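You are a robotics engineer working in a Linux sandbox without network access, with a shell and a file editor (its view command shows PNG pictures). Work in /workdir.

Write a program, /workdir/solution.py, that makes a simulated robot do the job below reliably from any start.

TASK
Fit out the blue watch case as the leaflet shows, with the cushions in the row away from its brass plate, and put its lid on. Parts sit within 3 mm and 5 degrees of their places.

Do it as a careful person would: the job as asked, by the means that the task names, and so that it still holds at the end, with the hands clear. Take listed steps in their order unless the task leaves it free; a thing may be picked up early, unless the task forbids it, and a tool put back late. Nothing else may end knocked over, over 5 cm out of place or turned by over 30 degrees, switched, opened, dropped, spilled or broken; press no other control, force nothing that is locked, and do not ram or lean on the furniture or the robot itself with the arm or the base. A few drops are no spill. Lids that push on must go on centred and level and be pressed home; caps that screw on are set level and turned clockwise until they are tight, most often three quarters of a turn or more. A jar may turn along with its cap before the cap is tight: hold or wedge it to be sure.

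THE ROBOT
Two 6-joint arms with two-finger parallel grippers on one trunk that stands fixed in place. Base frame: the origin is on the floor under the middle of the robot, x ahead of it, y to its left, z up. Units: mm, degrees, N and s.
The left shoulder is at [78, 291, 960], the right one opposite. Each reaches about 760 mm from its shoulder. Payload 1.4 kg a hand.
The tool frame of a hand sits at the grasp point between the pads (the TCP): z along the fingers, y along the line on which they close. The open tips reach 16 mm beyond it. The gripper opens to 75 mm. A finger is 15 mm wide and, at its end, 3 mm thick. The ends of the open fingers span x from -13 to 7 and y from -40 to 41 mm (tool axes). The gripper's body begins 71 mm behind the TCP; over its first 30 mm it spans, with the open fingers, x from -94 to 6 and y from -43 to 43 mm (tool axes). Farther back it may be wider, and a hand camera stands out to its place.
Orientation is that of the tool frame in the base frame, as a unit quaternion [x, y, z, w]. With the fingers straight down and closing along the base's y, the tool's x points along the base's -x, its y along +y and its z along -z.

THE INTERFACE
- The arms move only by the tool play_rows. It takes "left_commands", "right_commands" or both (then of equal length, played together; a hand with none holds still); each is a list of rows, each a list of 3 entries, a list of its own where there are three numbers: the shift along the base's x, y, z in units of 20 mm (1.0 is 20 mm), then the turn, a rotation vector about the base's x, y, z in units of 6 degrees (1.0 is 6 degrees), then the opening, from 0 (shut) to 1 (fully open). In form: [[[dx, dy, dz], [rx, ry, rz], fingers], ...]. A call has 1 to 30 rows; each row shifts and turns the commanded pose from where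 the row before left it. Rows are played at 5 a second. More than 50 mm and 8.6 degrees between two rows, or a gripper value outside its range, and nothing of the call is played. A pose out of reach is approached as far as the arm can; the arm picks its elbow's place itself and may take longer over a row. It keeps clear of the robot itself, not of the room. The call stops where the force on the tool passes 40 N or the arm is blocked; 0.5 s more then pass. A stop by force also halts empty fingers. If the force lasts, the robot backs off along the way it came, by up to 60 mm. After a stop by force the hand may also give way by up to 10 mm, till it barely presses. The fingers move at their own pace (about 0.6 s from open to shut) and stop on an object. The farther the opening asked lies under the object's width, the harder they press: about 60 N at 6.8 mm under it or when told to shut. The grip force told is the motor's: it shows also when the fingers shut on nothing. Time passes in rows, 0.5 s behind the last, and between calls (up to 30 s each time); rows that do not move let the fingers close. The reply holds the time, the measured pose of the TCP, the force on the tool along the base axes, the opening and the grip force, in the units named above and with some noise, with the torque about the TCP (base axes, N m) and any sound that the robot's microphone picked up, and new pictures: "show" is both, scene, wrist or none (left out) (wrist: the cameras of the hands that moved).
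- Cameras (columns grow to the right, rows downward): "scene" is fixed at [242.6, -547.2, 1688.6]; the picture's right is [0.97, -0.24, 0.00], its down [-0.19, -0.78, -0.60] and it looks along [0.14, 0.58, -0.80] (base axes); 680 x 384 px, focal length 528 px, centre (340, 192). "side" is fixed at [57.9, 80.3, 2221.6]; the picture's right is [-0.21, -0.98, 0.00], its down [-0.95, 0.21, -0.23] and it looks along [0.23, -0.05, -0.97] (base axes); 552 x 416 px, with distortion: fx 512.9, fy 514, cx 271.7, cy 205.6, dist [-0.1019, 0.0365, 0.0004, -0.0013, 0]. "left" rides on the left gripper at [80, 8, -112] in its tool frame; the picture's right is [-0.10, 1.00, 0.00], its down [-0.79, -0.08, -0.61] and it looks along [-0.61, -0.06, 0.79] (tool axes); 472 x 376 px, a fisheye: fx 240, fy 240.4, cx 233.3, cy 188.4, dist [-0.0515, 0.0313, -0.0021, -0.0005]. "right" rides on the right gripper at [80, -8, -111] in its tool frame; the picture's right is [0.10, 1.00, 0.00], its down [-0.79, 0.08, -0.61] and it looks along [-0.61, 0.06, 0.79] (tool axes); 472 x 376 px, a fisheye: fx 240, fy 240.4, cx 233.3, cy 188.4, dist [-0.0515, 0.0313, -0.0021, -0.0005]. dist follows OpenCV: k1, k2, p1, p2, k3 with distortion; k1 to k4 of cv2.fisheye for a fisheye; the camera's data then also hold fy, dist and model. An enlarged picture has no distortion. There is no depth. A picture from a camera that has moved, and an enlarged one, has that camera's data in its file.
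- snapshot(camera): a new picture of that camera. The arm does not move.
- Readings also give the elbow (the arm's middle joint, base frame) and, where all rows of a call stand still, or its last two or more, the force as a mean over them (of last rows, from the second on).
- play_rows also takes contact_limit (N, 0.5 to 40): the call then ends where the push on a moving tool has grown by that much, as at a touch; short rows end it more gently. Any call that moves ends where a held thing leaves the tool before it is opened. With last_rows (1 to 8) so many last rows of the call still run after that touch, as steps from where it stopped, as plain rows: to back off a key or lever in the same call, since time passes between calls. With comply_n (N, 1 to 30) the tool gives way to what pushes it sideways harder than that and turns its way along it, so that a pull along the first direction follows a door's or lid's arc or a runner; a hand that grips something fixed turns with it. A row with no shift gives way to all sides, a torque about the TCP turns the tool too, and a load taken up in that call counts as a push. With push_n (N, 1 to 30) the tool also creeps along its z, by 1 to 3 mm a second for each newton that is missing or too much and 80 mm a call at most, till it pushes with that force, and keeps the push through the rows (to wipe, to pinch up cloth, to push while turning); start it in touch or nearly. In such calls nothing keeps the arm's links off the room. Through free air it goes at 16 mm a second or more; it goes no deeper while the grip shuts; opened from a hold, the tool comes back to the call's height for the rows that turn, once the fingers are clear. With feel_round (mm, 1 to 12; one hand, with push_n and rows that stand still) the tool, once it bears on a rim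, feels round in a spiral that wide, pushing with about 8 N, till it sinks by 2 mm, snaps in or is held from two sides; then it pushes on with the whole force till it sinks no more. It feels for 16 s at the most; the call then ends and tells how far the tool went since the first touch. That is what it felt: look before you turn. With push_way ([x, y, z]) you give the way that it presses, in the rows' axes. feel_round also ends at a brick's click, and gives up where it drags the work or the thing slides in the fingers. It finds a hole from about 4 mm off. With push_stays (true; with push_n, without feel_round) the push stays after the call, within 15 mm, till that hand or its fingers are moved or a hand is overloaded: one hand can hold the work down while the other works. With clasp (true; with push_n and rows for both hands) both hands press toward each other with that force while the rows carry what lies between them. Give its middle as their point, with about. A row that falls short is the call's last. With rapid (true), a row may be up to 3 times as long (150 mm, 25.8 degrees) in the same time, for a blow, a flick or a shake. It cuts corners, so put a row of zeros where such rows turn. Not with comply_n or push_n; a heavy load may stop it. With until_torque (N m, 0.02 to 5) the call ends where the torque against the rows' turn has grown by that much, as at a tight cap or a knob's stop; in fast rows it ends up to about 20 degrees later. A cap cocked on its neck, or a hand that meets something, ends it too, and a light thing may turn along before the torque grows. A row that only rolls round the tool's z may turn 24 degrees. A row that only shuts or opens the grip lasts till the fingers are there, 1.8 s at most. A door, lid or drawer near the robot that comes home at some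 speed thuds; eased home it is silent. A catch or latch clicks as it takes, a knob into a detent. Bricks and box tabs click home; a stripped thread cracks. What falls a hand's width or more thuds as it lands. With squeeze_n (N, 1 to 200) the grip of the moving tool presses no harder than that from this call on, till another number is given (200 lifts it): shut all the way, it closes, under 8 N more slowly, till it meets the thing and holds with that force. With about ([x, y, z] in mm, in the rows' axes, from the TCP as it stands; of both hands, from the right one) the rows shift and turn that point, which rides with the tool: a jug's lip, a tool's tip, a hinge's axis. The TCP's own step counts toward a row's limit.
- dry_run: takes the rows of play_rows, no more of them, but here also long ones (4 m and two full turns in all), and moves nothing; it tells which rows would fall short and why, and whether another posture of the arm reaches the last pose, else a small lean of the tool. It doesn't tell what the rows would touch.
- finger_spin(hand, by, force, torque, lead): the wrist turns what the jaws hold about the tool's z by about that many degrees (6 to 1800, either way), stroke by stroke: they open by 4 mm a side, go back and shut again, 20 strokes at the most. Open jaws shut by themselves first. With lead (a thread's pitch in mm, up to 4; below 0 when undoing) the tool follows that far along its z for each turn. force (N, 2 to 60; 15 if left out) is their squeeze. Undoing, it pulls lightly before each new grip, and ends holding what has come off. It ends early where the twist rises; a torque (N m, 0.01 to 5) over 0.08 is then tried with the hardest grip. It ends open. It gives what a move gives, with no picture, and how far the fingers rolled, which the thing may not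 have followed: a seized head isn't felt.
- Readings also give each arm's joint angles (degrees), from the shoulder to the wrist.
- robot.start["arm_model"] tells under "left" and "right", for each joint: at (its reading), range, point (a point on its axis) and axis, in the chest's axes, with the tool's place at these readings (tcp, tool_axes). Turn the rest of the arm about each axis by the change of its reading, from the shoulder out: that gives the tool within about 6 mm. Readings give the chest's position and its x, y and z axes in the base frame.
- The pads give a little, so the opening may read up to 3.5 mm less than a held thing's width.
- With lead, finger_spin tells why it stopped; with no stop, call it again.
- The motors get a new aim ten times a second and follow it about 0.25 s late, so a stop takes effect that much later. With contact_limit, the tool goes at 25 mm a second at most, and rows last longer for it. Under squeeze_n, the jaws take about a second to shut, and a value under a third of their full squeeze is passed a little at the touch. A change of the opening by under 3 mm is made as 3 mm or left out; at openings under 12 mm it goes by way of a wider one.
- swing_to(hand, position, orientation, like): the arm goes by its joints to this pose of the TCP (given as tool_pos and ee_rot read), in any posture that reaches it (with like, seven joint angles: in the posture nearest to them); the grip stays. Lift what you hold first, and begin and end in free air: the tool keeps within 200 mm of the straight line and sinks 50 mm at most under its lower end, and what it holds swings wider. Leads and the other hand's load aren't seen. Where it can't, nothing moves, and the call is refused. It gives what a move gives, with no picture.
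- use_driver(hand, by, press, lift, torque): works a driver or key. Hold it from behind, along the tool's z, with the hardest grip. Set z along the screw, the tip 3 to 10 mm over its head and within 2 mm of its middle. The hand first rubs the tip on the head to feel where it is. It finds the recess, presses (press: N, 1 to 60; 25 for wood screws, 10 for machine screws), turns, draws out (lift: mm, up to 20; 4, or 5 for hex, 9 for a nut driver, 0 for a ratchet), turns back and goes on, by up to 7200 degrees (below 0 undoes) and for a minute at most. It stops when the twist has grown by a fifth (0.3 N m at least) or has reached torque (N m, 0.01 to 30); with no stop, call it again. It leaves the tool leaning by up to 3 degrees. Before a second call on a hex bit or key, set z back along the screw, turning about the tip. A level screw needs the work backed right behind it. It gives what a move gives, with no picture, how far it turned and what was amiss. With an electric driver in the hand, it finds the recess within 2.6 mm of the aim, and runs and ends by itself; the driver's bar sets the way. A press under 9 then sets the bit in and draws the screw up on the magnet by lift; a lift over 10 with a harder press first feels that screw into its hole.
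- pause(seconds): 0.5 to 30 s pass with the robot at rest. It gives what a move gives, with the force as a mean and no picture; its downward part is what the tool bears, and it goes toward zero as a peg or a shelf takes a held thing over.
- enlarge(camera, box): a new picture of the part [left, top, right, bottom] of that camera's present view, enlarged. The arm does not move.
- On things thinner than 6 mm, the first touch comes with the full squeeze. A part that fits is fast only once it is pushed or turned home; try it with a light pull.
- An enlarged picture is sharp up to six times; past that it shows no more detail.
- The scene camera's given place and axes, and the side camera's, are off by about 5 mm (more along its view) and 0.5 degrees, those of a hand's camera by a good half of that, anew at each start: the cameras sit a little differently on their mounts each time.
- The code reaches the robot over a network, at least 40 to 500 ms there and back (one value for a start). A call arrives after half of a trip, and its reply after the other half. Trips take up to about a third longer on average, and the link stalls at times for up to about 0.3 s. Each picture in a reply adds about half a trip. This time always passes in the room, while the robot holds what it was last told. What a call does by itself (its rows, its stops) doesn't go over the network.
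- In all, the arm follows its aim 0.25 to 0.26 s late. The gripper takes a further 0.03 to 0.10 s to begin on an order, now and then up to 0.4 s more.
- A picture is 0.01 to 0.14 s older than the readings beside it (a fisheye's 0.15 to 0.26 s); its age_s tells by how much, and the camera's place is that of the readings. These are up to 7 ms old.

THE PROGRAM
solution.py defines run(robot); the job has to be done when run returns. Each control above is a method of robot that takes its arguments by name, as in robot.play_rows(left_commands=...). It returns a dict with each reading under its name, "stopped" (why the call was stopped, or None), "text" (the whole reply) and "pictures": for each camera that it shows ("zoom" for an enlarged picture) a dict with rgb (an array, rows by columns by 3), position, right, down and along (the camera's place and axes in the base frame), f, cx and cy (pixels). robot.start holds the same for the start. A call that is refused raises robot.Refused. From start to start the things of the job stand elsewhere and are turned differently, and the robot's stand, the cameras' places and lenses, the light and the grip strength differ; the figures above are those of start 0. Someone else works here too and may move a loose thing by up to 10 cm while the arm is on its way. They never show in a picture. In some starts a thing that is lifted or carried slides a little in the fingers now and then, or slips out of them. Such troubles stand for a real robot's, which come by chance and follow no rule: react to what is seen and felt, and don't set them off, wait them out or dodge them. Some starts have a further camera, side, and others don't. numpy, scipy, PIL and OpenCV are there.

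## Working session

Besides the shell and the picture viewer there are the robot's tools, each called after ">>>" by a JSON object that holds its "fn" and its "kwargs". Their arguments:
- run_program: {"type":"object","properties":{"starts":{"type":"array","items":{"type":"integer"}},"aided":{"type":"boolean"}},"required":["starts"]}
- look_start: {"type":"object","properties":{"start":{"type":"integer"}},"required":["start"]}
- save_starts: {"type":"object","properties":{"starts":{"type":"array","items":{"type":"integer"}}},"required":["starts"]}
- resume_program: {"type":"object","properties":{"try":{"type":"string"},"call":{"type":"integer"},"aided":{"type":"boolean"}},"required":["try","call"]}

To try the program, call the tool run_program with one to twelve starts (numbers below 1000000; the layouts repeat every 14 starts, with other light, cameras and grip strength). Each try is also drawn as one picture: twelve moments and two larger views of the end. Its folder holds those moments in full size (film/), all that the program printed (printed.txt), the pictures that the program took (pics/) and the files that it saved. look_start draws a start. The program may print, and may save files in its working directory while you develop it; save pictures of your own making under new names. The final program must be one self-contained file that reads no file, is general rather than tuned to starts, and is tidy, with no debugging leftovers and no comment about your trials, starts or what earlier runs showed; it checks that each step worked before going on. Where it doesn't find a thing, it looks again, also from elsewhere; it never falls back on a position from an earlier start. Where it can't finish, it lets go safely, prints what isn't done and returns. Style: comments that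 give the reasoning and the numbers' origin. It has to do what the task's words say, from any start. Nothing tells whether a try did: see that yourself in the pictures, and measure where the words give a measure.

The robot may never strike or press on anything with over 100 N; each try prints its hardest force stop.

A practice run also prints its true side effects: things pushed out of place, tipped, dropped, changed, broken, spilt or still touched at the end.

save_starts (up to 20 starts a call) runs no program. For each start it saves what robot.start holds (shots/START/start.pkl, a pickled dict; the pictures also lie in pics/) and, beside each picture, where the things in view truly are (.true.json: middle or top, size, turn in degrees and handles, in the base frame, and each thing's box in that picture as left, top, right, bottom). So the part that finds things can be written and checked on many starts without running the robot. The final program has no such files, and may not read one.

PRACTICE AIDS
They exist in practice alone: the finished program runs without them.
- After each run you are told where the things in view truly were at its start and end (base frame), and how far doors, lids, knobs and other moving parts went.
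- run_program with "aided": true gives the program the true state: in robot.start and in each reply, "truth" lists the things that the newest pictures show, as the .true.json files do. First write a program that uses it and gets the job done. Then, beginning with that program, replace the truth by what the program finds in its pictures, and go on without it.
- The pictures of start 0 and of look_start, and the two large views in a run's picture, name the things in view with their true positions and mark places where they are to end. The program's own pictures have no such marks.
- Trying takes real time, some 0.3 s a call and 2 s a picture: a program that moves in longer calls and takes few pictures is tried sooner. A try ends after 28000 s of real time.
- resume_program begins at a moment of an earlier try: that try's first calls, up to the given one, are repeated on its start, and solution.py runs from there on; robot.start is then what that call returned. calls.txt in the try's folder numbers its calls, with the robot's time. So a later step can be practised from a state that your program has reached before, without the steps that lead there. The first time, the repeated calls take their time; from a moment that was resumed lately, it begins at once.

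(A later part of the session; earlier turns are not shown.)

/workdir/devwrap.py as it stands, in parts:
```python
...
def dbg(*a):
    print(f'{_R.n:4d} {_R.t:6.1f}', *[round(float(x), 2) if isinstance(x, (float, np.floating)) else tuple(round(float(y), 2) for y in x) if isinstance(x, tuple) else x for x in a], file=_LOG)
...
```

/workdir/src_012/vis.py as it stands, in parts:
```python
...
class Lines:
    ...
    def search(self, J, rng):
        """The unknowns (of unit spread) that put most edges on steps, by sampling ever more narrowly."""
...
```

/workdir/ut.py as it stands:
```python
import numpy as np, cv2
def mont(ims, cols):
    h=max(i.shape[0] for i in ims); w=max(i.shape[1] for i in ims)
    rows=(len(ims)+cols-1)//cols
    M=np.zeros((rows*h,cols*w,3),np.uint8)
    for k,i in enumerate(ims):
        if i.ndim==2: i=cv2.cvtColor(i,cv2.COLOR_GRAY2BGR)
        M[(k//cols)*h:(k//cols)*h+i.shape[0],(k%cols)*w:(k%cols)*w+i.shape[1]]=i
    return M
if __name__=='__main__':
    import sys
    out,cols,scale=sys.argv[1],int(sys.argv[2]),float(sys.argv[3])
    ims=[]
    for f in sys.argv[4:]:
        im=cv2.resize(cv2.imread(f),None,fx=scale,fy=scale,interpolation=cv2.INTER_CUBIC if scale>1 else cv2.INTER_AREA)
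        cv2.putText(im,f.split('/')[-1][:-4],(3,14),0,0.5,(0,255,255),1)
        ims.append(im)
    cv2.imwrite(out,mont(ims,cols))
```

>>> {"fn": "run_program", "kwargs": {"starts": [4,5,9,2]}}

```text
start 4: the program ran to its end; ended at 364 s after 192 calls; force stops 0; side effects: case long is still touched; picture: runs/014_start4/film.png
truly, at the start (base frame, mm): watch case middle [521.0, 208.0, 758.0], turned -101.0 degrees; long divider middle [367.0, 223.0, 762.0], turned -96.0 degrees; short divider middle [335.0, 226.0, 762.0], turned -96.0 degrees; short divider middle [303.0, 230.0, 762.0], turned -96.0 degrees; short divider middle [272.0, 233.0, 762.0], turned -96.0 degrees; watch cushion middle [472.0, -166.0, 761.0], turned 14.0 degrees; watch cushion middle [308.0, -23.0, 761.0], turned 1.0 degrees; watch cushion middle [580.0, -147.0, 761.0], turned -15.0 degrees; watch cushion middle [702.0, -46.0, 761.0], turned 158.0 degrees; ring roll middle [295.0, 68.0, 760.0], turned -151.0 degrees; ring roll middle [565.0, 13.0, 760.0], turned 92.0 degrees; ring roll middle [578.0, -59.0, 760.0], turned -11.0 degrees; cufflink pad middle [431.0, 17.0, 760.0], turned -13.0 degrees; stud coffer middle [432.0, -73.0, 761.0], turned -74.0 degrees; case lid middle [450.0, 498.0, 767.0], turned 151.0 degrees; divider holder middle [319.0, 228.0, 749.0], turned -96.0 degrees
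truly, at the end (base frame, mm): watch case middle [516.0, 226.0, 758.0], turned -104.0 degrees; long divider middle [514.0, 228.0, 812.0], turned -105.0 degrees; short divider middle [334.0, 226.0, 762.0], turned -96.0 degrees; short divider middle [302.0, 230.0, 762.0], turned -96.0 degrees; short divider middle [270.0, 233.0, 762.0], turned -96.0 degrees; watch cushion middle [472.0, -166.0, 761.0], turned 14.0 degrees; watch cushion middle [308.0, -23.0, 761.0], turned 1.0 degrees; watch cushion middle [580.0, -147.0, 761.0], turned -15.0 degrees; watch cushion middle [702.0, -46.0, 761.0], turned 158.0 degrees; ring roll middle [295.0, 68.0, 760.0], turned -151.0 degrees; ring roll middle [565.0, 13.0, 760.0], turned 92.0 degrees; ring roll middle [578.0, -59.0, 760.0], turned -11.0 degrees; cufflink pad middle [431.0, 17.0, 760.0], turned -13.0 degrees; stud coffer middle [432.0, -73.0, 761.0], turned -74.0 degrees; case lid middle [450.0, 498.0, 767.0], turned 151.0 degrees; divider holder middle [318.0, 228.0, 749.0], turned -96.0 degrees

start 5: the program ran to its end; ended at 373 s after 203 calls; force stops 0; side effects: case long is still touched; picture: runs/014_start5/film.png
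truly, at the start (base frame, mm): watch case middle [593.0, 111.0, 758.0], turned -90.0 degrees; long divider middle [483.0, 108.0, 762.0], turned -96.0 degrees; short divider middle [451.0, 112.0, 762.0], turned -96.0 degrees; short divider middle [419.0, 115.0, 762.0], turned -96.0 degrees; short divider middle [387.0, 118.0, 762.0], turned -96.0 degrees; watch cushion middle [546.0, -63.0, 761.0], turned -9.0 degrees; watch cushion middle [463.0, -127.0, 761.0], turned -143.0 degrees; watch cushion middle [675.0, -96.0, 761.0], turned 152.0 degrees; watch cushion middle [673.0, -191.0, 761.0], turned 176.0 degrees; ring roll middle [410.0, -247.0, 760.0], turned -41.0 degrees; ring roll middle [535.0, -138.0, 760.0], turned -13.0 degrees; ring roll middle [651.0, -269.0, 760.0], turned -65.0 degrees; cufflink pad middle [413.0, -40.0, 760.0], turned -153.0 degrees; stud coffer middle [491.0, -230.0, 761.0], turned 148.0 degrees; case lid middle [541.0, 408.0, 767.0], turned 29.0 degrees; divider holder middle [435.0, 113.0, 749.0], turned -96.0 degrees
truly, at the end (base frame, mm): watch case middle [577.0, 196.0, 758.0], turned -82.0 degrees; long divider middle [576.0, 208.0, 816.0], turned -81.0 degrees; short divider middle [451.0, 112.0, 762.0], turned -96.0 degrees; short divider middle [419.0, 115.0, 762.0], turned -96.0 degrees; short divider middle [387.0, 118.0, 762.0], turned -96.0 degrees; watch cushion middle [546.0, -63.0, 761.0], turned -9.0 degrees; watch cushion middle [463.0, -127.0, 761.0], turned -143.0 degrees; watch cushion middle [675.0, -96.0, 761.0], turned 152.0 degrees; watch cushion middle [673.0, -191.0, 761.0], turned 176.0 degrees; ring roll middle [410.0, -247.0, 760.0], turned -41.0 degrees; ring roll middle [535.0, -138.0, 760.0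], turned -13.0 degrees; ring roll middle [651.0, -269.0, 760.0], turned -65.0 degrees; cufflink pad middle [413.0, -40.0, 760.0], turned -153.0 degrees; stud coffer middle [491.0, -230.0, 761.0], turned 148.0 degrees; case lid middle [540.0, 412.0, 767.0], turned 28.0 degrees; divider holder middle [435.0, 113.0, 749.0], turned -96.0 degrees

start 9: the program ran to its end; ended at 346 s after 190 calls; force stops 0; side effects: case long is still touched; picture: runs/014_start9/film.png
truly, at the start (base frame, mm): watch case middle [569.0, 21.0, 758.0], turned -94.0 degrees; long divider middle [423.0, 56.0, 762.0], turned -103.0 degrees; short divider middle [392.0, 63.0, 762.0], turned -103.0 degrees; short divider middle [361.0, 71.0, 762.0], turned -103.0 degrees; short divider middle [329.0, 78.0, 762.0], turned -103.0 degrees; watch cushion middle [479.0, -155.0, 761.0], turned -82.0 degrees; watch cushion middle [370.0, -341.0, 761.0], turned 172.0 degrees; watch cushion middle [621.0, -164.0, 761.0], turned 144.0 degrees; watch cushion middle [568.0, -253.0, 761.0], turned -85.0 degrees; ring roll middle [375.0, -182.0, 760.0], turned -78.0 degrees; ring roll middle [564.0, -346.0, 760.0], turned -30.0 degrees; ring roll middle [664.0, -342.0, 760.0], turned 129.0 degrees; cufflink pad middle [336.0, -96.0, 760.0], turned 18.0 degrees; stud coffer middle [370.0, -247.0, 761.0], turned -14.0 degrees; case lid middle [485.0, 311.0, 767.0], turned 21.0 degrees; divider holder middle [376.0, 67.0, 749.0], turned -103.0 degrees
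truly, at the end (base frame, mm): watch case middle [509.0, 1.0, 758.0], turned -97.0 degrees; long divider middle [506.0, -1.0, 813.0], turned -97.0 degrees; short divider middle [391.0, 63.0, 762.0], turned -103.0 degrees; short divider middle [360.0, 71.0, 762.0], turned -103.0 degrees; short divider middle [329.0, 78.0, 762.0], turned -103.0 degrees; watch cushion middle [479.0, -155.0, 761.0], turned -82.0 degrees; watch cushion middle [370.0, -341.0, 761.0], turned 172.0 degrees; watch cushion middle [621.0, -164.0, 761.0], turned 144.0 degrees; watch cushion middle [568.0, -253.0, 761.0], turned -85.0 degrees; ring roll middle [375.0, -182.0, 760.0], turned -78.0 degrees; ring roll middle [564.0, -346.0, 760.0], turned -30.0 degrees; ring roll middle [664.0, -342.0, 760.0], turned 129.0 degrees; cufflink pad middle [336.0, -96.0, 760.0], turned 18.0 degrees; stud coffer middle [370.0, -247.0, 761.0], turned -14.0 degrees; case lid middle [485.0, 311.0, 767.0], turned 21.0 degrees; divider holder middle [375.0, 67.0, 749.0], turned -103.0 degrees

start 2: the program ran to its end; ended at 317 s after 186 calls; force stops 0; side effects: case long is still touched; picture: runs/014_start2/film.png
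truly, at the start (base frame, mm): watch case middle [545.0, 114.0, 758.0], turned -89.0 degrees; long divider middle [447.0, 154.0, 762.0], turned -91.0 degrees; short divider middle [415.0, 154.0, 762.0], turned -91.0 degrees; short divider middle [383.0, 155.0, 762.0], turned -91.0 degrees; short divider middle [351.0, 155.0, 762.0], turned -91.0 degrees; watch cushion middle [492.0, -57.0, 761.0], turned 99.0 degrees; watch cushion middle [720.0, -190.0, 761.0], turned -82.0 degrees; watch cushion middle [628.0, -76.0, 761.0], turned -93.0 degrees; watch cushion middle [479.0, -243.0, 761.0], turned -119.0 degrees; ring roll middle [640.0, -245.0, 760.0], turned -19.0 degrees; ring roll middle [451.0, -129.0, 760.0], turned 175.0 degrees; ring roll middle [569.0, -198.0, 760.0], turned -94.0 degrees; cufflink pad middle [344.0, -58.0, 760.0], turned -177.0 degrees; stud coffer middle [333.0, -246.0, 761.0], turned 16.0 degrees; case lid middle [541.0, 407.0, 767.0], turned -4.0 degrees; divider holder middle [399.0, 154.0, 749.0], turned -91.0 degrees
truly, at the end (base frame, mm): watch case middle [543.0, 124.0, 758.0], turned -89.0 degrees; long divider middle [544.0, 116.0, 815.0], turned -88.0 degrees; short divider middle [415.0, 154.0, 762.0], turned -91.0 degrees; short divider middle [383.0, 155.0, 762.0], turned -91.0 degrees; short divider middle [351.0, 155.0, 762.0], turned -91.0 degrees; watch cushion middle [492.0, -57.0, 761.0], turned 99.0 degrees; watch cushion middle [720.0, -190.0, 761.0], turned -82.0 degrees; watch cushion middle [628.0, -76.0, 761.0], turned -93.0 degrees; watch cushion middle [479.0, -243.0, 761.0], turned -119.0 degrees; ring roll middle [640.0, -245.0, 760.0], turned -19.0 degrees; ring roll middle [451.0, -129.0, 760.0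], turned 175.0 degrees; ring roll middle [569.0, -198.0, 760.0], turned -94.0 degrees; cufflink pad middle [344.0, -58.0, 760.0], turned -177.0 degrees; stud coffer middle [333.0, -246.0, 761.0], turned 16.0 degrees; case lid middle [541.0, 407.0, 767.0], turned -4.0 degrees; divider holder middle [399.0, 154.0, 749.0], turned -91.0 degrees
```

```bash
cd /workdir; cat > rep2.py <<'EOF'
import sys,re,glob
for d in sorted(glob.glob(f'/workdir/runs/{sys.argv[1]}*')):
    print('#####',d.split('/')[-1]); out=''
    for l in open(d+'/dbg.txt'):
        l=re.sub(r' +',' ',l.strip()); w=l.split(' ')
        if 'BIAS' in l: out+='\n'+w[0]+' '+' '.join(w[3:6])
        elif 'MOVE' in l: out+='\n'+w[0]+' '+re.sub(r' from.*wall',' w',' '.join(w[4:]))
        elif 'lined' in l: out+=' L'+str([round(float(x)) for x in re.findall(r'-?\d+\.?\d*',l.split('lined')[1])[:3]]).replace(' ','')
        elif 'stage' in l: out+=(' | ' if w[4]=='0' else ',')+str(round(float(l.split('lag')[1].split()[0])))
        elif ' down ' in l: out+=' '+' '.join(w[3:])
        elif ' seated' in l: out+=' S'+' '.join(w[3:])
        elif re.search('TROUBLE|Trouble|Error|lost|STOPPED|SOUND|END',l): out+='\n  !! '+l[:170]
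    print(out)
EOF
python3 rep2.py 014
```

```text
##### 014_start2

  !! 13 26.4 lost case [609.3 171.5 740. ]
13 long divider left lean 20 seat 0 cost 1.37 w 40
26 (0.0, 0.0, 0.0) L[-2,0,-4] | 8,9,9,9 False [-0.3 1.7 38.2 1.3 -3.7 0.1]
39 (0.0, 2.5, 0.0) L[0,0,2] | 6,6,7,7 False [ 0.5 5.4 37.6 1.6 -3.4 0.1]
53 (0.0, -2.5, 0.0) L[-1,1,-1] | 7,-6 | -2 | -4 | 1 | 5,3 | 8,6,5,3 | 10,7,7,8 False [-11.9 -0.4 2.5 -0. -1. -0.3]
79 (2.0, 0.0, 0.0) L[-1,0,-2] | 2 | 2 | 2 | 2 | 9,8,8,9 False [-3.7 -0.4 16.8 0.4 -3.7 -0. ]
98 (-2.0, 0.0, 0.0) L[0,0,0] | 1 | 1 | -1 | 1 | 7,7,7,7 False [-7.9 0.3 15.7 0. -3.7 -0.4]
116 (0.0, 0.0, 0.7) L[-2,-1,-2] | 0 | 2 | 1 | 8,1 | 8,8,7,7 False [-4.9 -0.6 16.8 0.3 -3.4 0.1]
135 (0.0, 0.0, -0.7) L[-1,1,-1] | 1 | 1 | 0 | 1 | 7,7,7,7 False [-4.7 1.1 16.6 1.1 -3.5 -1.1]
152 (0.0, 0.0, 0.0) L[0,0,0] | 0 | 1 | 1 | 0 | 7,6,6,7 False [-4.1 0.2 15.8 0.2 -3.6 -0.2]
169 (0.0, 0.0, 0.0) L[0,0,-1] | 1 | 1 | -2 | 1 | 7,7,7,7 False [-3.7 -0.1 16. 0.3 -3.6 -0.2]
  !! 186 316.8 END wall 600
##### 014_start4

12 long divider left lean 10 seat 0 cost 0.05 w 34
25 (0.0, 0.0, 0.0) L[-2,0,-3] | 3 | 3,-3 | -3 | 2 | 5,1 | 6,2 | 9,5 True [-1. 0.3 1.4 0.2 -0.8 -0.1]
46 (0.0, 2.5, 0.0) L[-1,0,-2] | 6,5,5,5 False [-2.8 3.9 34.3 1.5 -2.6 -0. ]
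60 (0.0, -2.5, 0.0) L[-3,0,-2] | 5,-3 | 4,-2 | -2 | 2 | 3 | 6,-2 | 6 True [-0.4 0.3 1.6 0.3 -0.9 0.2]
79 (2.0, 0.0, 0.0) L[-1,1,-2] | 1 | 2 | -1 | 2 | 5,-1 | 6,2 | 8,7,7,7 False [-0.1 0.2 0.9 0.9 -1.5 -0.1]
100 (-2.0, 0.0, 0.0) L[0,-1,1] | 0 | 5,4,-6 | -6 | -2 | 3,-2 | 2 | 7,7,7,7 False [ 0.1 0. 0.9 -0.1 -1.7 -0.1]
124 (0.0, 0.0, 0.7) L[0,0,1] | -1 | -2 | -2 | 4,4,4,3 False [-3.7 0.2 17.3 0.1 -4.7 0.3]
141 (0.0, 0.0, -0.7) L[0,-1,0] | 1 | 4,-3 | -3 | 4,4,4,4 False [-2.8 1.8 19.8 1.6 -3.6 -0.9]
158 (0.0, 0.0, 0.0) L[-2,-1,-1] | 2 | 5,-3 | -3 | 4,4,4,4 False [-4.6 1. 19.3 0.7 -3.8 -0.4]
176 (0.0, 0.0, 0.0) L[1,0,-1] | 0 | 1 | 0 | 4,3,4,3 False [-4.6 1.6 19.5 1.1 -3.7 -0.6]
  !! 192 363.9 END wall 713
##### 014_start5

12 case left lean 10 seat None cost -16.15 w 38 down at [-0.8 -0.1 -0.7 0. 0.3 -0.5]
26 long divider left lean 28 seat 0 cost 1.19 w 71
38 (0.0, 0.0, 0.0) L[0,0,-3] | 8,7,5,7 False [ 0.5 1.9 36.6 1.2 -4. -0. ]
52 (0.0, 2.5, 0.0) L[0,2,-3] | 0 | 2 | 1 | 2 | 5,1 | 5,1 | 5 True [ 0.5 -0.2 0.9 -0.2 -1.3 0. ]
71 (0.0, -2.5, 0.0) L[2,0,1] | 3 | 9,2 | 2 | 1 | 4,2 | 5,0 | 6,5 True [ 0.8 -0.3 0.3 0.3 -1.5 0.2]
93 (2.0, 0.0, 0.0) L[1,-2,-2] | 2 | 2 | -1 | 2 | 6,0 | 6,2 | 5 True [ 0.9 -0.3 1.6 -0.3 -1.4 0.3]
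111 (-2.0, 0.0, 0.0) L[0,0,-2] | 1 | 3 | 3 | 9,9,9,8 False [-7.6 -0.1 27.4 0.8 -3.3 -0. ]
127 (0.0, 0.0, 0.7) L[0,0,-2] | 3 | 10,3,3,-3 | -3 | 3 | 10,9,9,9 False [ 5.1 -1.4 18.2 0.1 -4.2 0.8]
147 (0.0, 0.0, -0.7) L[-1,0,-2] | 3,4,-3 | 3 | 3 | 9,8,9,8 False [ 1.1 -2.5 23. -0.1 -5.2 -1.1]
167 (0.0, 0.0, 0.0) L[-1,0,-2] | 2 | 3 | 1 | 2 | 6,-1 | 5,2 | 5 True [ 0.8 -0.2 0.6 -0.1 -1.4 0.3]
185 (0.0, 0.0, 0.0) L[0,0,2] | 2 | 3 | 3 | 5,4,3,5 False [-7.3 -0.3 19.5 0.6 -5.1 0.1]
  !! 203 372.6 END wall 686
##### 014_start9

12 case left lean 20 seat None cost -12.09 w 36 down at [ 6.2 -0.2 0.5 -0.5 -0.9 0.8]
26 long divider right lean 20 seat 0 cost 1.29 w 68
39 (0.0, 0.0, 0.0) L[0,2,1] | 3,3 | 6,2 | 2 | 6,7,6,5 False [-0.4 -0.7 19.9 0.3 4.1 0.3]
57 (0.0, 2.5, 0.0) L[1,1,1] | 8,8,9,10 False [-0.3 2.6 39.3 1. 3.9 0.3]
70 (0.0, -2.5, 0.0) L[0,2,-1] | 8,10,10,10 False [-0.5 -2.6 39.3 0.8 3.9 0. ]
85 (2.0, 0.0, 0.0) L[0,2,-1] | 3,2 | 9,9,8,8 False [ 2.5 2.1 28.6 0.1 2.1 -0.7]
100 (-2.0, 0.0, 0.0) L[0,0,0] | 1 | 3 | -2 | 4,1 | 6,5,2 | 7,6,6,7 False [-0.5 -0.2 6.6 -0. 2.6 0.3]
121 (0.0, 0.0, 0.7) L[-1,1,0] | -2 | 1 | 1 | 7,6,7,7 False [-0.4 -2.6 19.5 0.1 5. 1.3]
137 (0.0, 0.0, -0.7) L[0,2,0] | 8,7,7,8 False [ 0.3 -0.1 37.6 0.5 3. -0.7]
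150 (0.0, 0.0, 0.0) L[-1,0,-2] | 0 | 2 | -1 | 4,4,2 | 8,2 | 6,5,6,7 False [12.5 -0.2 6.5 0.2 2.6 0.4]
172 (0.0, 0.0, 0.0) L[0,1,1] | 1 | 2 | -2 | 4,2 | 9,9,8,8 False [ 2.4 -0.2 15.9 0.5 3.6 0.2]
  !! 190 345.4 END wall 672
```

```bash
cd /workdir && python3 rep.py 014_start2 | sed -n '/ 152 /,/ 169 /p' | cut -c1-150; python3 rep.py 014_start9 | sed -n '/^ 57 /,/^ 85 /p' | cut -c1-150; ls runs/014_start2/o*.jpg | tr '\n' ' ' | sed 's/runs.014_start2.//g'
```

```text
 152 261.1 BIAS (0.0, 0.0, 0.0) [-1. 0. 0.]
 155 264.1 seen [ 0.4 0.9 1.3 0. -0.1 0.1] in hand [ 2.1 0.2 -2.4 -0.2 0.8 -0.1]
 156 266.3 lined [-0.1 0.5 0.2 0.1 0.1 0.1]
 157 268.4 stage 1 0 [29.5 0. 1. ] lag -0.12 [ 0.5 -0. -0.4 -0.1 0.1 -0.1] [ 1. -0.2 -0.3]
 158 270.0 stage 2 0 [22.5 0. 1. ] lag 0.81 [-0.6 1.4 0.6 -0.1 -0.1 0.2] [ 0.3 -0.2 1.1]
 159 271.2 stage 3 0 [22.5 3. 1. ] lag 1.09 [ 3.9 0.9 0. 0.2 -0.5 0.1] [ 0.6 -0.4 0.9]
 160 272.8 stage 4 0 [18. 3. 0.8] lag 0.46 [-0.8 -0.6 -0.3 0.2 -0.4 -0.1] [ 1.2 0.4 -0.7]
 161 274.3 stage 5 0 [15. 3. 0.5] lag 7.08 [ 0.6 -1.5 4.4 0.3 -1.3 -0.3] [0.8 1.3 1.5]
 162 277.7 stage 5 1 [15. 4.5 0.5] lag 6.13 [ 1.9 -0.3 3.6 0.1 -1.2 -0.3] [-4.3 0.7 2. ]
 163 281.1 stage 5 2 [15. 6. 0.5] lag 6.31 [ 2.9 0.3 3.2 0.1 -1.5 0.1] [0.9 1.3 1.8]
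 164 284.4 stage 5 3 [15. 7.5 0.5] lag 6.74 [ 2.3 0.4 3. 0.3 -1.8 -0.2] [-0.6 0.9 0.4]
 166 285.5 down False [-4.1 0.2 15.8 0.2 -3.6 -0.2]
 169 289.1 BIAS (0.0, 0.0, 0.0) [-1. 0. 0.]
 57 105.7 BIAS (0.0, 2.5, 0.0) [1. 0. 0.]
 60 108.5 seen [ 0.7 -3. -0.1 -0. -0.2 -0.5] in hand [-0.7 0.2 -3.1 0.1 0.2 -0.1]
 61 110.5 lined [ 1. 1. 0.8 0.1 -0. 0.1]
 62 112.7 stage 1 0 [29.5 0. 1. ] lag 8.31 [-1.1 0.5 7.9 0.1 0.2 0.1] [ 0.5 -0.8 4.3]
 63 116.3 stage 1 1 [29.5 0. 1. ] lag 7.61 [-0. 2. 7.2 0.6 0.2 -0.3] [-3.5 -1.1 2.8]
 64 119.7 stage 1 2 [29.5 0. 1. ] lag 8.74 [0.7 1.9 8. 0.6 0.3 0. ] [ 0.6 -0.7 2.4]
 65 123.2 stage 1 3 [29.5 0. 1. ] lag 9.84 [-1.3 0.3 8.5 1. 0.6 0.2] [-1.1 0.2 2.4]
 67 124.3 down False [-0.3 2.6 39.3 1. 3.9 0.3]
 70 127.6 BIAS (0.0, -2.5, 0.0) [1. 0. 0.]
 73 130.3 seen [ 0.5 -0.6 0.9 -0.1 0. 0.1] in hand [-0.4 0.1 -3.2 0.2 0.4 -0. ]
 74 132.3 lined [-0.2 2.1 -1. 0.1 -0. -0.2]
 75 134.5 stage 1 0 [29.5 0. 1. ] lag 8.23 [-1. 0.6 7.8 0.3 0.2 -0.1] [-1.2 -0.8 4.3]
 76 138.0 stage 1 1 [29.5 0. 1. ] lag 9.6 [-1. 0.7 8.5 0.7 0.5 -0.1] [-1.9 -0.9 2.1]
 77 141.4 stage 1 2 [29.5 0. 1. ] lag 9.89 [-0.3 1.3 8.6 0.7 0.6 -0.1] [-1. 0. 3.1]
 78 144.9 stage 1 3 [29.5 0. 1. ] lag 9.59 [-0.5 1.1 8.3 0.7 0.6 -0.1] [-3.3 -0.8 2.9]
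 81 147.2 down False [-0.5 -2.6 39.3 0.8 3.9 0. ]
 85 151.7 BIAS (2.0, 0.0, 0.0) [1. 0. 0.]
o0004.jpg o0009.jpg o0013.jpg o0017.jpg o0022.jpg o0026.jpg o0029.jpg o0036.jpg o0039.jpg o0043.jpg o0050.jpg o0053.jpg o0057.jpg o0076.jpg o0079.jpg o0083.jpg o0095.jpg o0098.jpg o0101.jpg o0112.jpg o0116.jpg o0120.jpg o0132.jpg o0135.jpg o0138.jpg o0149.jpg o0152.jpg o0155.jpg o0166.jpg o0169.jpg o0172.jpg o0183.jpg o0186.jpg 
```

```bash
cd /workdir && python3 ut.py v/m1.png 2 0.8 runs/014_start2/o0022.jpg runs/014_start2/o0155.jpg runs/014_start2/o0166.jpg runs/014_start9/o0067.jpg; python3 - <<'EOF'
import cv2,glob
f=sorted(glob.glob('/workdir/runs/014_start2/film/*'))
print(f, cv2.imread(f[0]).shape)
EOF
```

```text
['/workdir/runs/014_start2/film/00_0s.png', '/workdir/runs/014_start2/film/01_18s.png', '/workdir/runs/014_start2/film/02_46s.png', '/workdir/runs/014_start2/film/03_64s.png', '/workdir/runs/014_start2/film/04_82s.png', '/workdir/runs/014_start2/film/05_101s.png', '/workdir/runs/014_start2/film/06_131s.png', '/workdir/runs/014_start2/film/07_156s.png', '/workdir/runs/014_start2/film/08_188s.png', '/workdir/runs/014_start2/film/09_222s.png', '/workdir/runs/014_start2/film/10_278s.png', '/workdir/runs/014_start2/film/11_317s.png'] (400, 640, 3)
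```

View /workdir/v/m1.png

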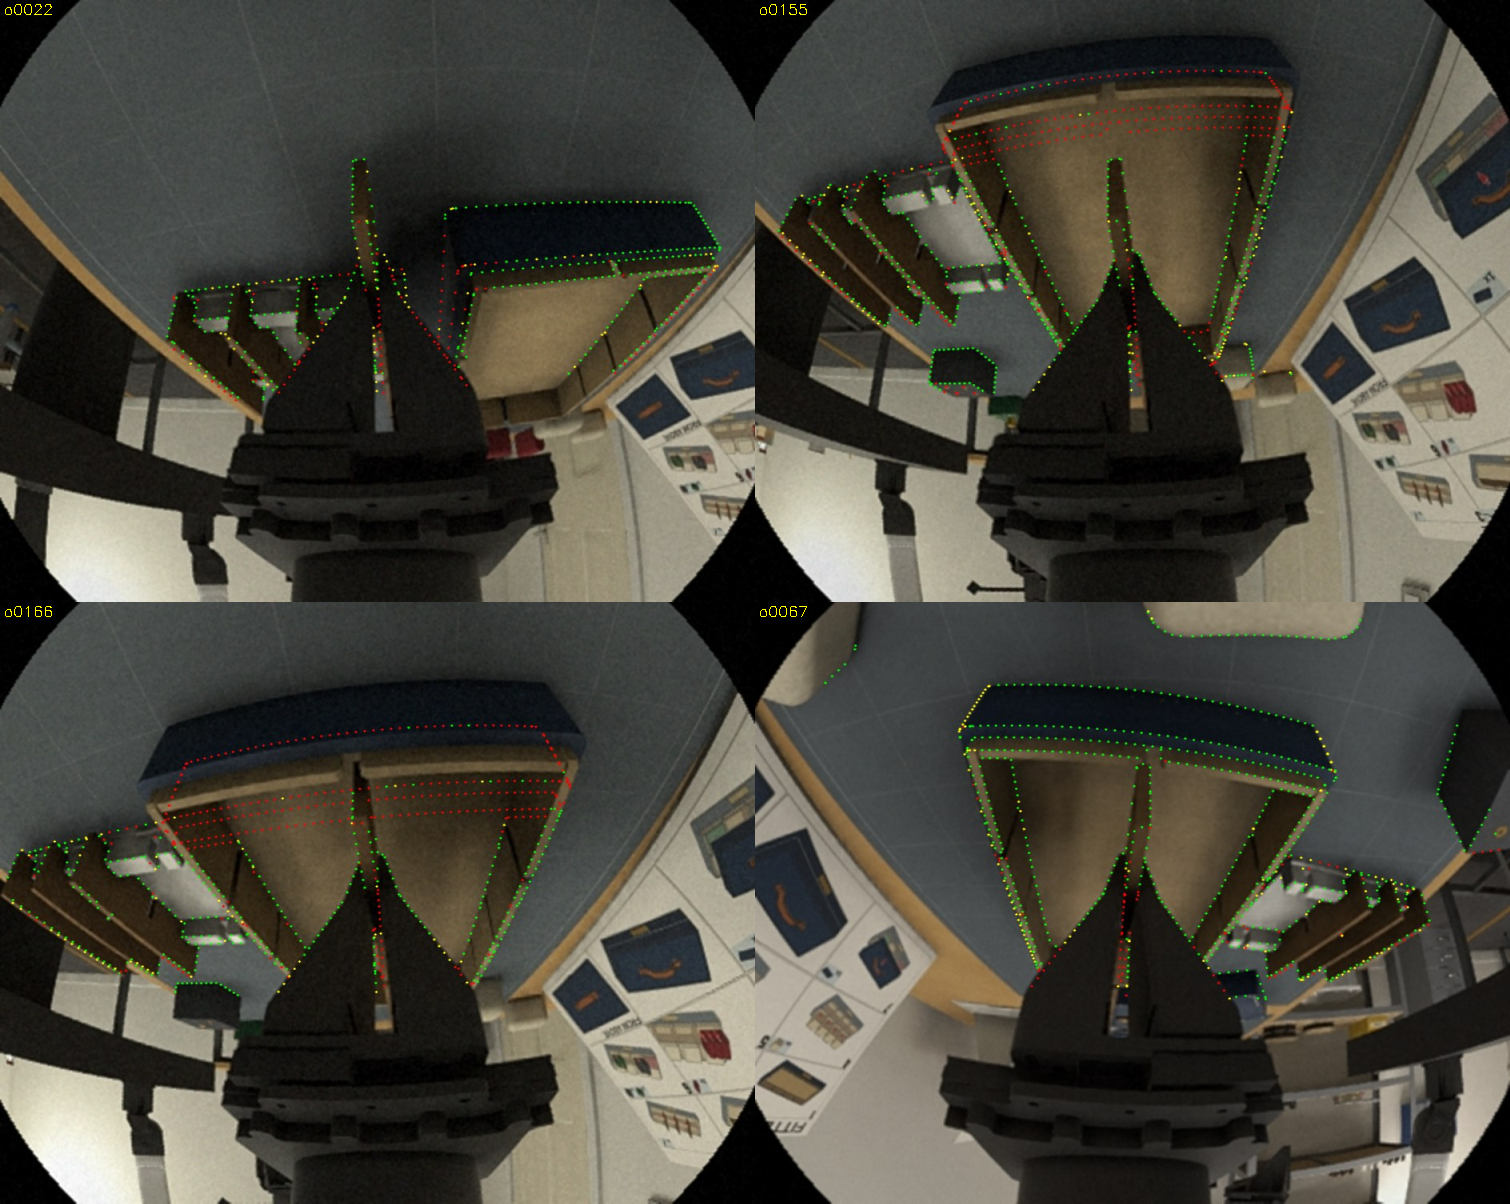

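```bash
cd /workdir && cat t16.py; python3 t16.py 014_start9 right 28 82 2>&1 | cut -c1-170
```

```text
from dv import *
def ik(side,T):
    wrist, z = apply(T, WRIST), T[..., :3, 2]
    out = unit((wrist - PIVOT[side]) * [1, 1, 0]); across = np.cross(UP, out)
    link = unit(z - across * dot(z, across)); knuckle, shoulder = wrist - KNUCKLE * link, PIVOT[side] + SHOULDER * out
    span = knuckle - shoulder
    bend = np.arccos(np.clip((dot(span, span) - UPPER_ARM ** 2 - FOREARM ** 2) / (2 * UPPER_ARM * FOREARM), -1, 1))
    lift = (np.arctan2(dot(span, out), span[..., 2]) - np.arctan2(FOREARM * np.sin(bend), UPPER_ARM + FOREARM * np.cos(bend)))
    swivel = np.cross(across, link); el=np.degrees(bend)+13.76
    pitch = wrap(np.degrees(np.arctan2(dot(link, out), link[..., 2]) - lift) - el)
    roll = np.degrees(np.arctan2(dot(np.cross(swivel, T[..., :3, 0]), z), dot(swivel, T[..., :3, 0])))
    return np.array([np.degrees(np.arctan2(out[1],out[0])),np.degrees(lift),el,pitch,np.degrees(np.arcsin(dot(z,across))),roll])
if __name__=='__main__':
  run,side=sys.argv[1],sys.argv[2]; s=int(run.split('start')[1])
  C=pickle.load(open(f'runs/{run}/calls.pkl','rb')); st=pickle.load(open(f'shots/{s}/start.pkl','rb'))
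  cmd=toolT(st,side); last=cmd
  for n,name,kw,r in C:
    if side+'_commands' in kw:
        prev=cmd
        for a,b,g in kw[side+'_commands']: cmd=nudged(cmd,np.r_[np.array(a)*20,np.array(b)*6])
        R=toolT(r,side)
        if int(sys.argv[3])<=n<=int(sys.argv[4]): print(n,'dq',(ik(side,cmd)-ik(side,prev)).round(1),'lag',(ik(side,cmd)-ik(side,R)).round(2),'xyz',twist_to(R,cmd)[:3].round(1),'F',r[side+'_ft_force'])
        last=R
    elif name=='pause' and int(sys.argv[3])<=n<=int(sys.argv[4]):
        R=toolT(r,side); d=norm(twist_to(last,R)[:3]); last=R
        if d>0.3: print('    pause moved',round(d,1))
28 dq [ 72.1  31.8  -6.1 -41.6  11.9 -32.4] lag [ 0.14  0.44 -0.02  0.09  0.33 -0.11] xyz [-2.3  0.7 -3.2] F [-0.6, 0.9, -0.8]
31 dq [ 0.6  3.   1.4 -5.   0.8  0.5] lag [ 0.22  0.53  0.04 -0.23  0.44  0.31] xyz [-2.9  1.8 -3.9] F [0.6, -1.1, -0.2]
32 dq [-0.4  1.9  1.2 -3.2 -0.5  0.3] lag [-0.01  0.38  0.29 -0.38 -0.03  0.21] xyz [-1.3 -1.1 -3.8] F [0.3, 0.0, 0.5]
33 dq [0. 0. 0. 0. 0. 0.] lag [-0.02  0.15  0.38 -0.44  0.09  0.16] xyz [-1.1 -0.6 -2.4] F [-1.0, -0.9, 1.5]
36 dq [ 0.  -3.2 -1.5  3.9 -0.  -0. ] lag [-0.04 -0.81  0.18 -0.19 -0.02  0.22] xyz [1.7 0.9 5.4] F [1.1, -0.2, -0.5]
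37 dq [ -9.4  17.3 -38.8  25.8   4.1 -15. ] lag [-0.3   0.71 -0.83  0.57  0.32 -0.39] xyz [ 1.2 -1.6 -2.4] F [-0.2, -0.4, 0.7]
40 dq [-1.3 -1.6  5.  -5.6  3.1 -1.3] lag [-0.2  -0.52 -0.06 -0.24  0.49 -0.41] xyz [2.8 0.9 5.3] F [1.3, 0.3, -0.7]
43 dq [ 0.3  0.4  1.6 -2.1 -0.6  0.5] lag [-0.08  0.14 -0.36  0.03  0.09  0.01] xyz [1.5 0.2 0.6] F [-0.5, 0.1, -0.6]
44 dq [-0.2  1.   1.3 -2.   0.   0. ] lag [-0.15  0.42 -0.22 -0.23  0.06 -0.03] xyz [ 1.5 -0.6 -2.4] F [-0.7, 0.6, 0.5]
45 dq [-0.1 -0.1  0.2 -0.1  0.  -0.1] lag [-0.18  0.44 -0.52  0.31  0.1  -0.  ] xyz [ 0.9 -1.  -1.4] F [-1.4, -0.2, 0.2]
46 dq [-0.   0.4  0.9 -1.3 -0.   0. ] lag [-0.18  0.55 -0.07 -0.12  0.09 -0.15] xyz [ 0.2 -1.6 -4.3] F [-0.3, 1.1, 0.4]
47 dq [ 0.2  0.1 -0.2  0.1 -0.   0.1] lag [-0.06  0.18 -0.36  0.46 -0.14 -0.02] xyz [ 0.1 -1.1 -0.2] F [-3.2, -2.2, -0.2]
48 dq [-0.2 -0.4  0.8 -0.4  0.  -0.2] lag [-0.18 -0.12  0.22  0.2  -0.13 -0.08] xyz [-0.4 -2.5 -0.2] F [0.4, 1.0, -0.8]
49 dq [ 0.1  0.6  0.  -0.2 -0.6  0. ] lag [-0.2   0.42 -0.67  1.24 -0.52 -0.13] xyz [-0.7 -4.2 -1.6] F [1.2, 1.7, -0.1]
50 dq [-0.3 -0.5  0.9 -0.4  0.1 -0.2] lag [-0.4  -0.04  0.45  0.57 -0.62 -0.1 ] xyz [-1.4 -7.  -2.6] F [2.7, 1.6, 0.9]
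51 dq [-0.4 -0.7  1.4 -0.6  0.  -0.1] lag [-0.42  0.02 -0.12  1.29 -0.69 -0.24] xyz [-1.2 -7.3 -0.8] F [1.0, 2.0, 0.0]
52 dq [-0.2 -0.2  0.3 -0.   0.1 -0.3] lag [-0.5  -0.17 -0.02  1.37 -0.79 -0.26] xyz [-1.  -8.3  0.2] F [1.1, 1.5, -0.3]
55 dq [-0.5 -4.5 -0.9  4.   1.4 -0.5] lag [-0.26 -0.43 -0.36  0.27  0.28 -0.01] xyz [ 2.3 -0.5  5.4] F [1.5, 1.9, -0.5]
    pause moved 0.3
58 dq [ 0.8  3.3 -3.7  1.7 -1.1  0.9] lag [ 0.02  0.93 -1.5   1.19  0.05 -0.09] xyz [ 0.4  0.5 -1.4] F [-0.3, 0.1, 0.0]
61 dq [ 0.3  1.  -0.2 -1.   0.6 -0.5] lag [ 0.05  0.79 -1.12  0.36  0.34 -0.17] xyz [ 1.4  2.3 -1.5] F [-0.2, -0.3, -0.5]
62 dq [-0.   0.7  1.8 -2.4 -0.1  0.1] lag [ 0.04  1.26 -0.26 -0.81  0.19 -0.09] xyz [ 0.7  1.4 -9.1] F [0.5, -0.8, 4.3]
63 dq [-0.1 -0.3  0.6 -0.3 -0.   0.1] lag [ 0.02  1.41 -0.73 -0.01  0.57 -0.36] xyz [-0.6  1.6 -8.5] F [-3.5, -1.1, 2.8]
64 dq [ 0.1 -0.2  0.4 -0.1  0.1 -0.2] lag [ 0.25  1.32 -0.44 -0.14  0.41 -0.16] xyz [-2.2  2.7 -9.1] F [0.6, -0.7, 2.4]
65 dq [ 0.2 -0.3  0.5 -0.3 -0.1  0.2] lag [ 0.16  1.6  -1.01  0.61  0.39  0.  ] xyz [-2.7  1.6 -9.3] F [-1.1, 0.2, 2.4]
68 dq [ 0.  -3.8  0.1  2.2 -0.  -0.3] lag [ 0.11 -0.6  -0.42  0.28  0.24  0.06] xyz [1.3 2.6 7.2] F [-0.2, 0.1, -1.3]
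71 dq [ 0.2  1.6 -1.1  0.8 -0.4  1.1] lag [ 0.11  0.26 -0.34  0.13 -0.01  0.36] xyz [-0.3  1.2 -0.7] F [-2.9, -1.9, 0.0]
    pause moved 0.3
74 dq [ 0.1  0.4  1.5 -2.1  0.2  0.2] lag [ 0.    0.28 -0.21  0.    0.16  0.11] xyz [ 0.   0.6 -1.3] F [0.7, 0.3, -0.1]
75 dq [-0.2  0.9  1.1 -1.7  0.  -0.4] lag [-0.05  1.06  0.04 -0.63  0.17 -0.02] xyz [-0.5 -0.2 -8.8] F [-1.2, -0.8, 4.3]
76 dq [-0.1 -0.2  0.4 -0.1  0.  -0.1] lag [-0.09  1.39 -0.59  0.19  0.19 -0.15] xyz [-1.  -0.9 -9.2] F [-1.9, -0.9, 2.1]
77 dq [-0.1 -0.2  0.3 -0.1  0.  -0.1] lag [-0.03  1.32 -0.46  0.27  0.16 -0.19] xyz [-2.  -0.9 -9.2] F [-1.0, 0.0, 3.1]
78 dq [ 0.1 -0.2  0.3 -0.1  0.  -0. ] lag [-0.01  1.1  -0.13  0.17  0.18 -0.27] xyz [-2.8 -1.1 -8.9] F [-3.3, -0.8, 2.9]
    pause moved 0.4
82 dq [-0.4 -3.6 -0.6  2.5  0.2  0. ] lag [-0.13 -0.66 -0.19  0.16  0.27 -0.  ] xyz [1.9 0.6 6.6] F [2.2, 1.0, -0.3]
```

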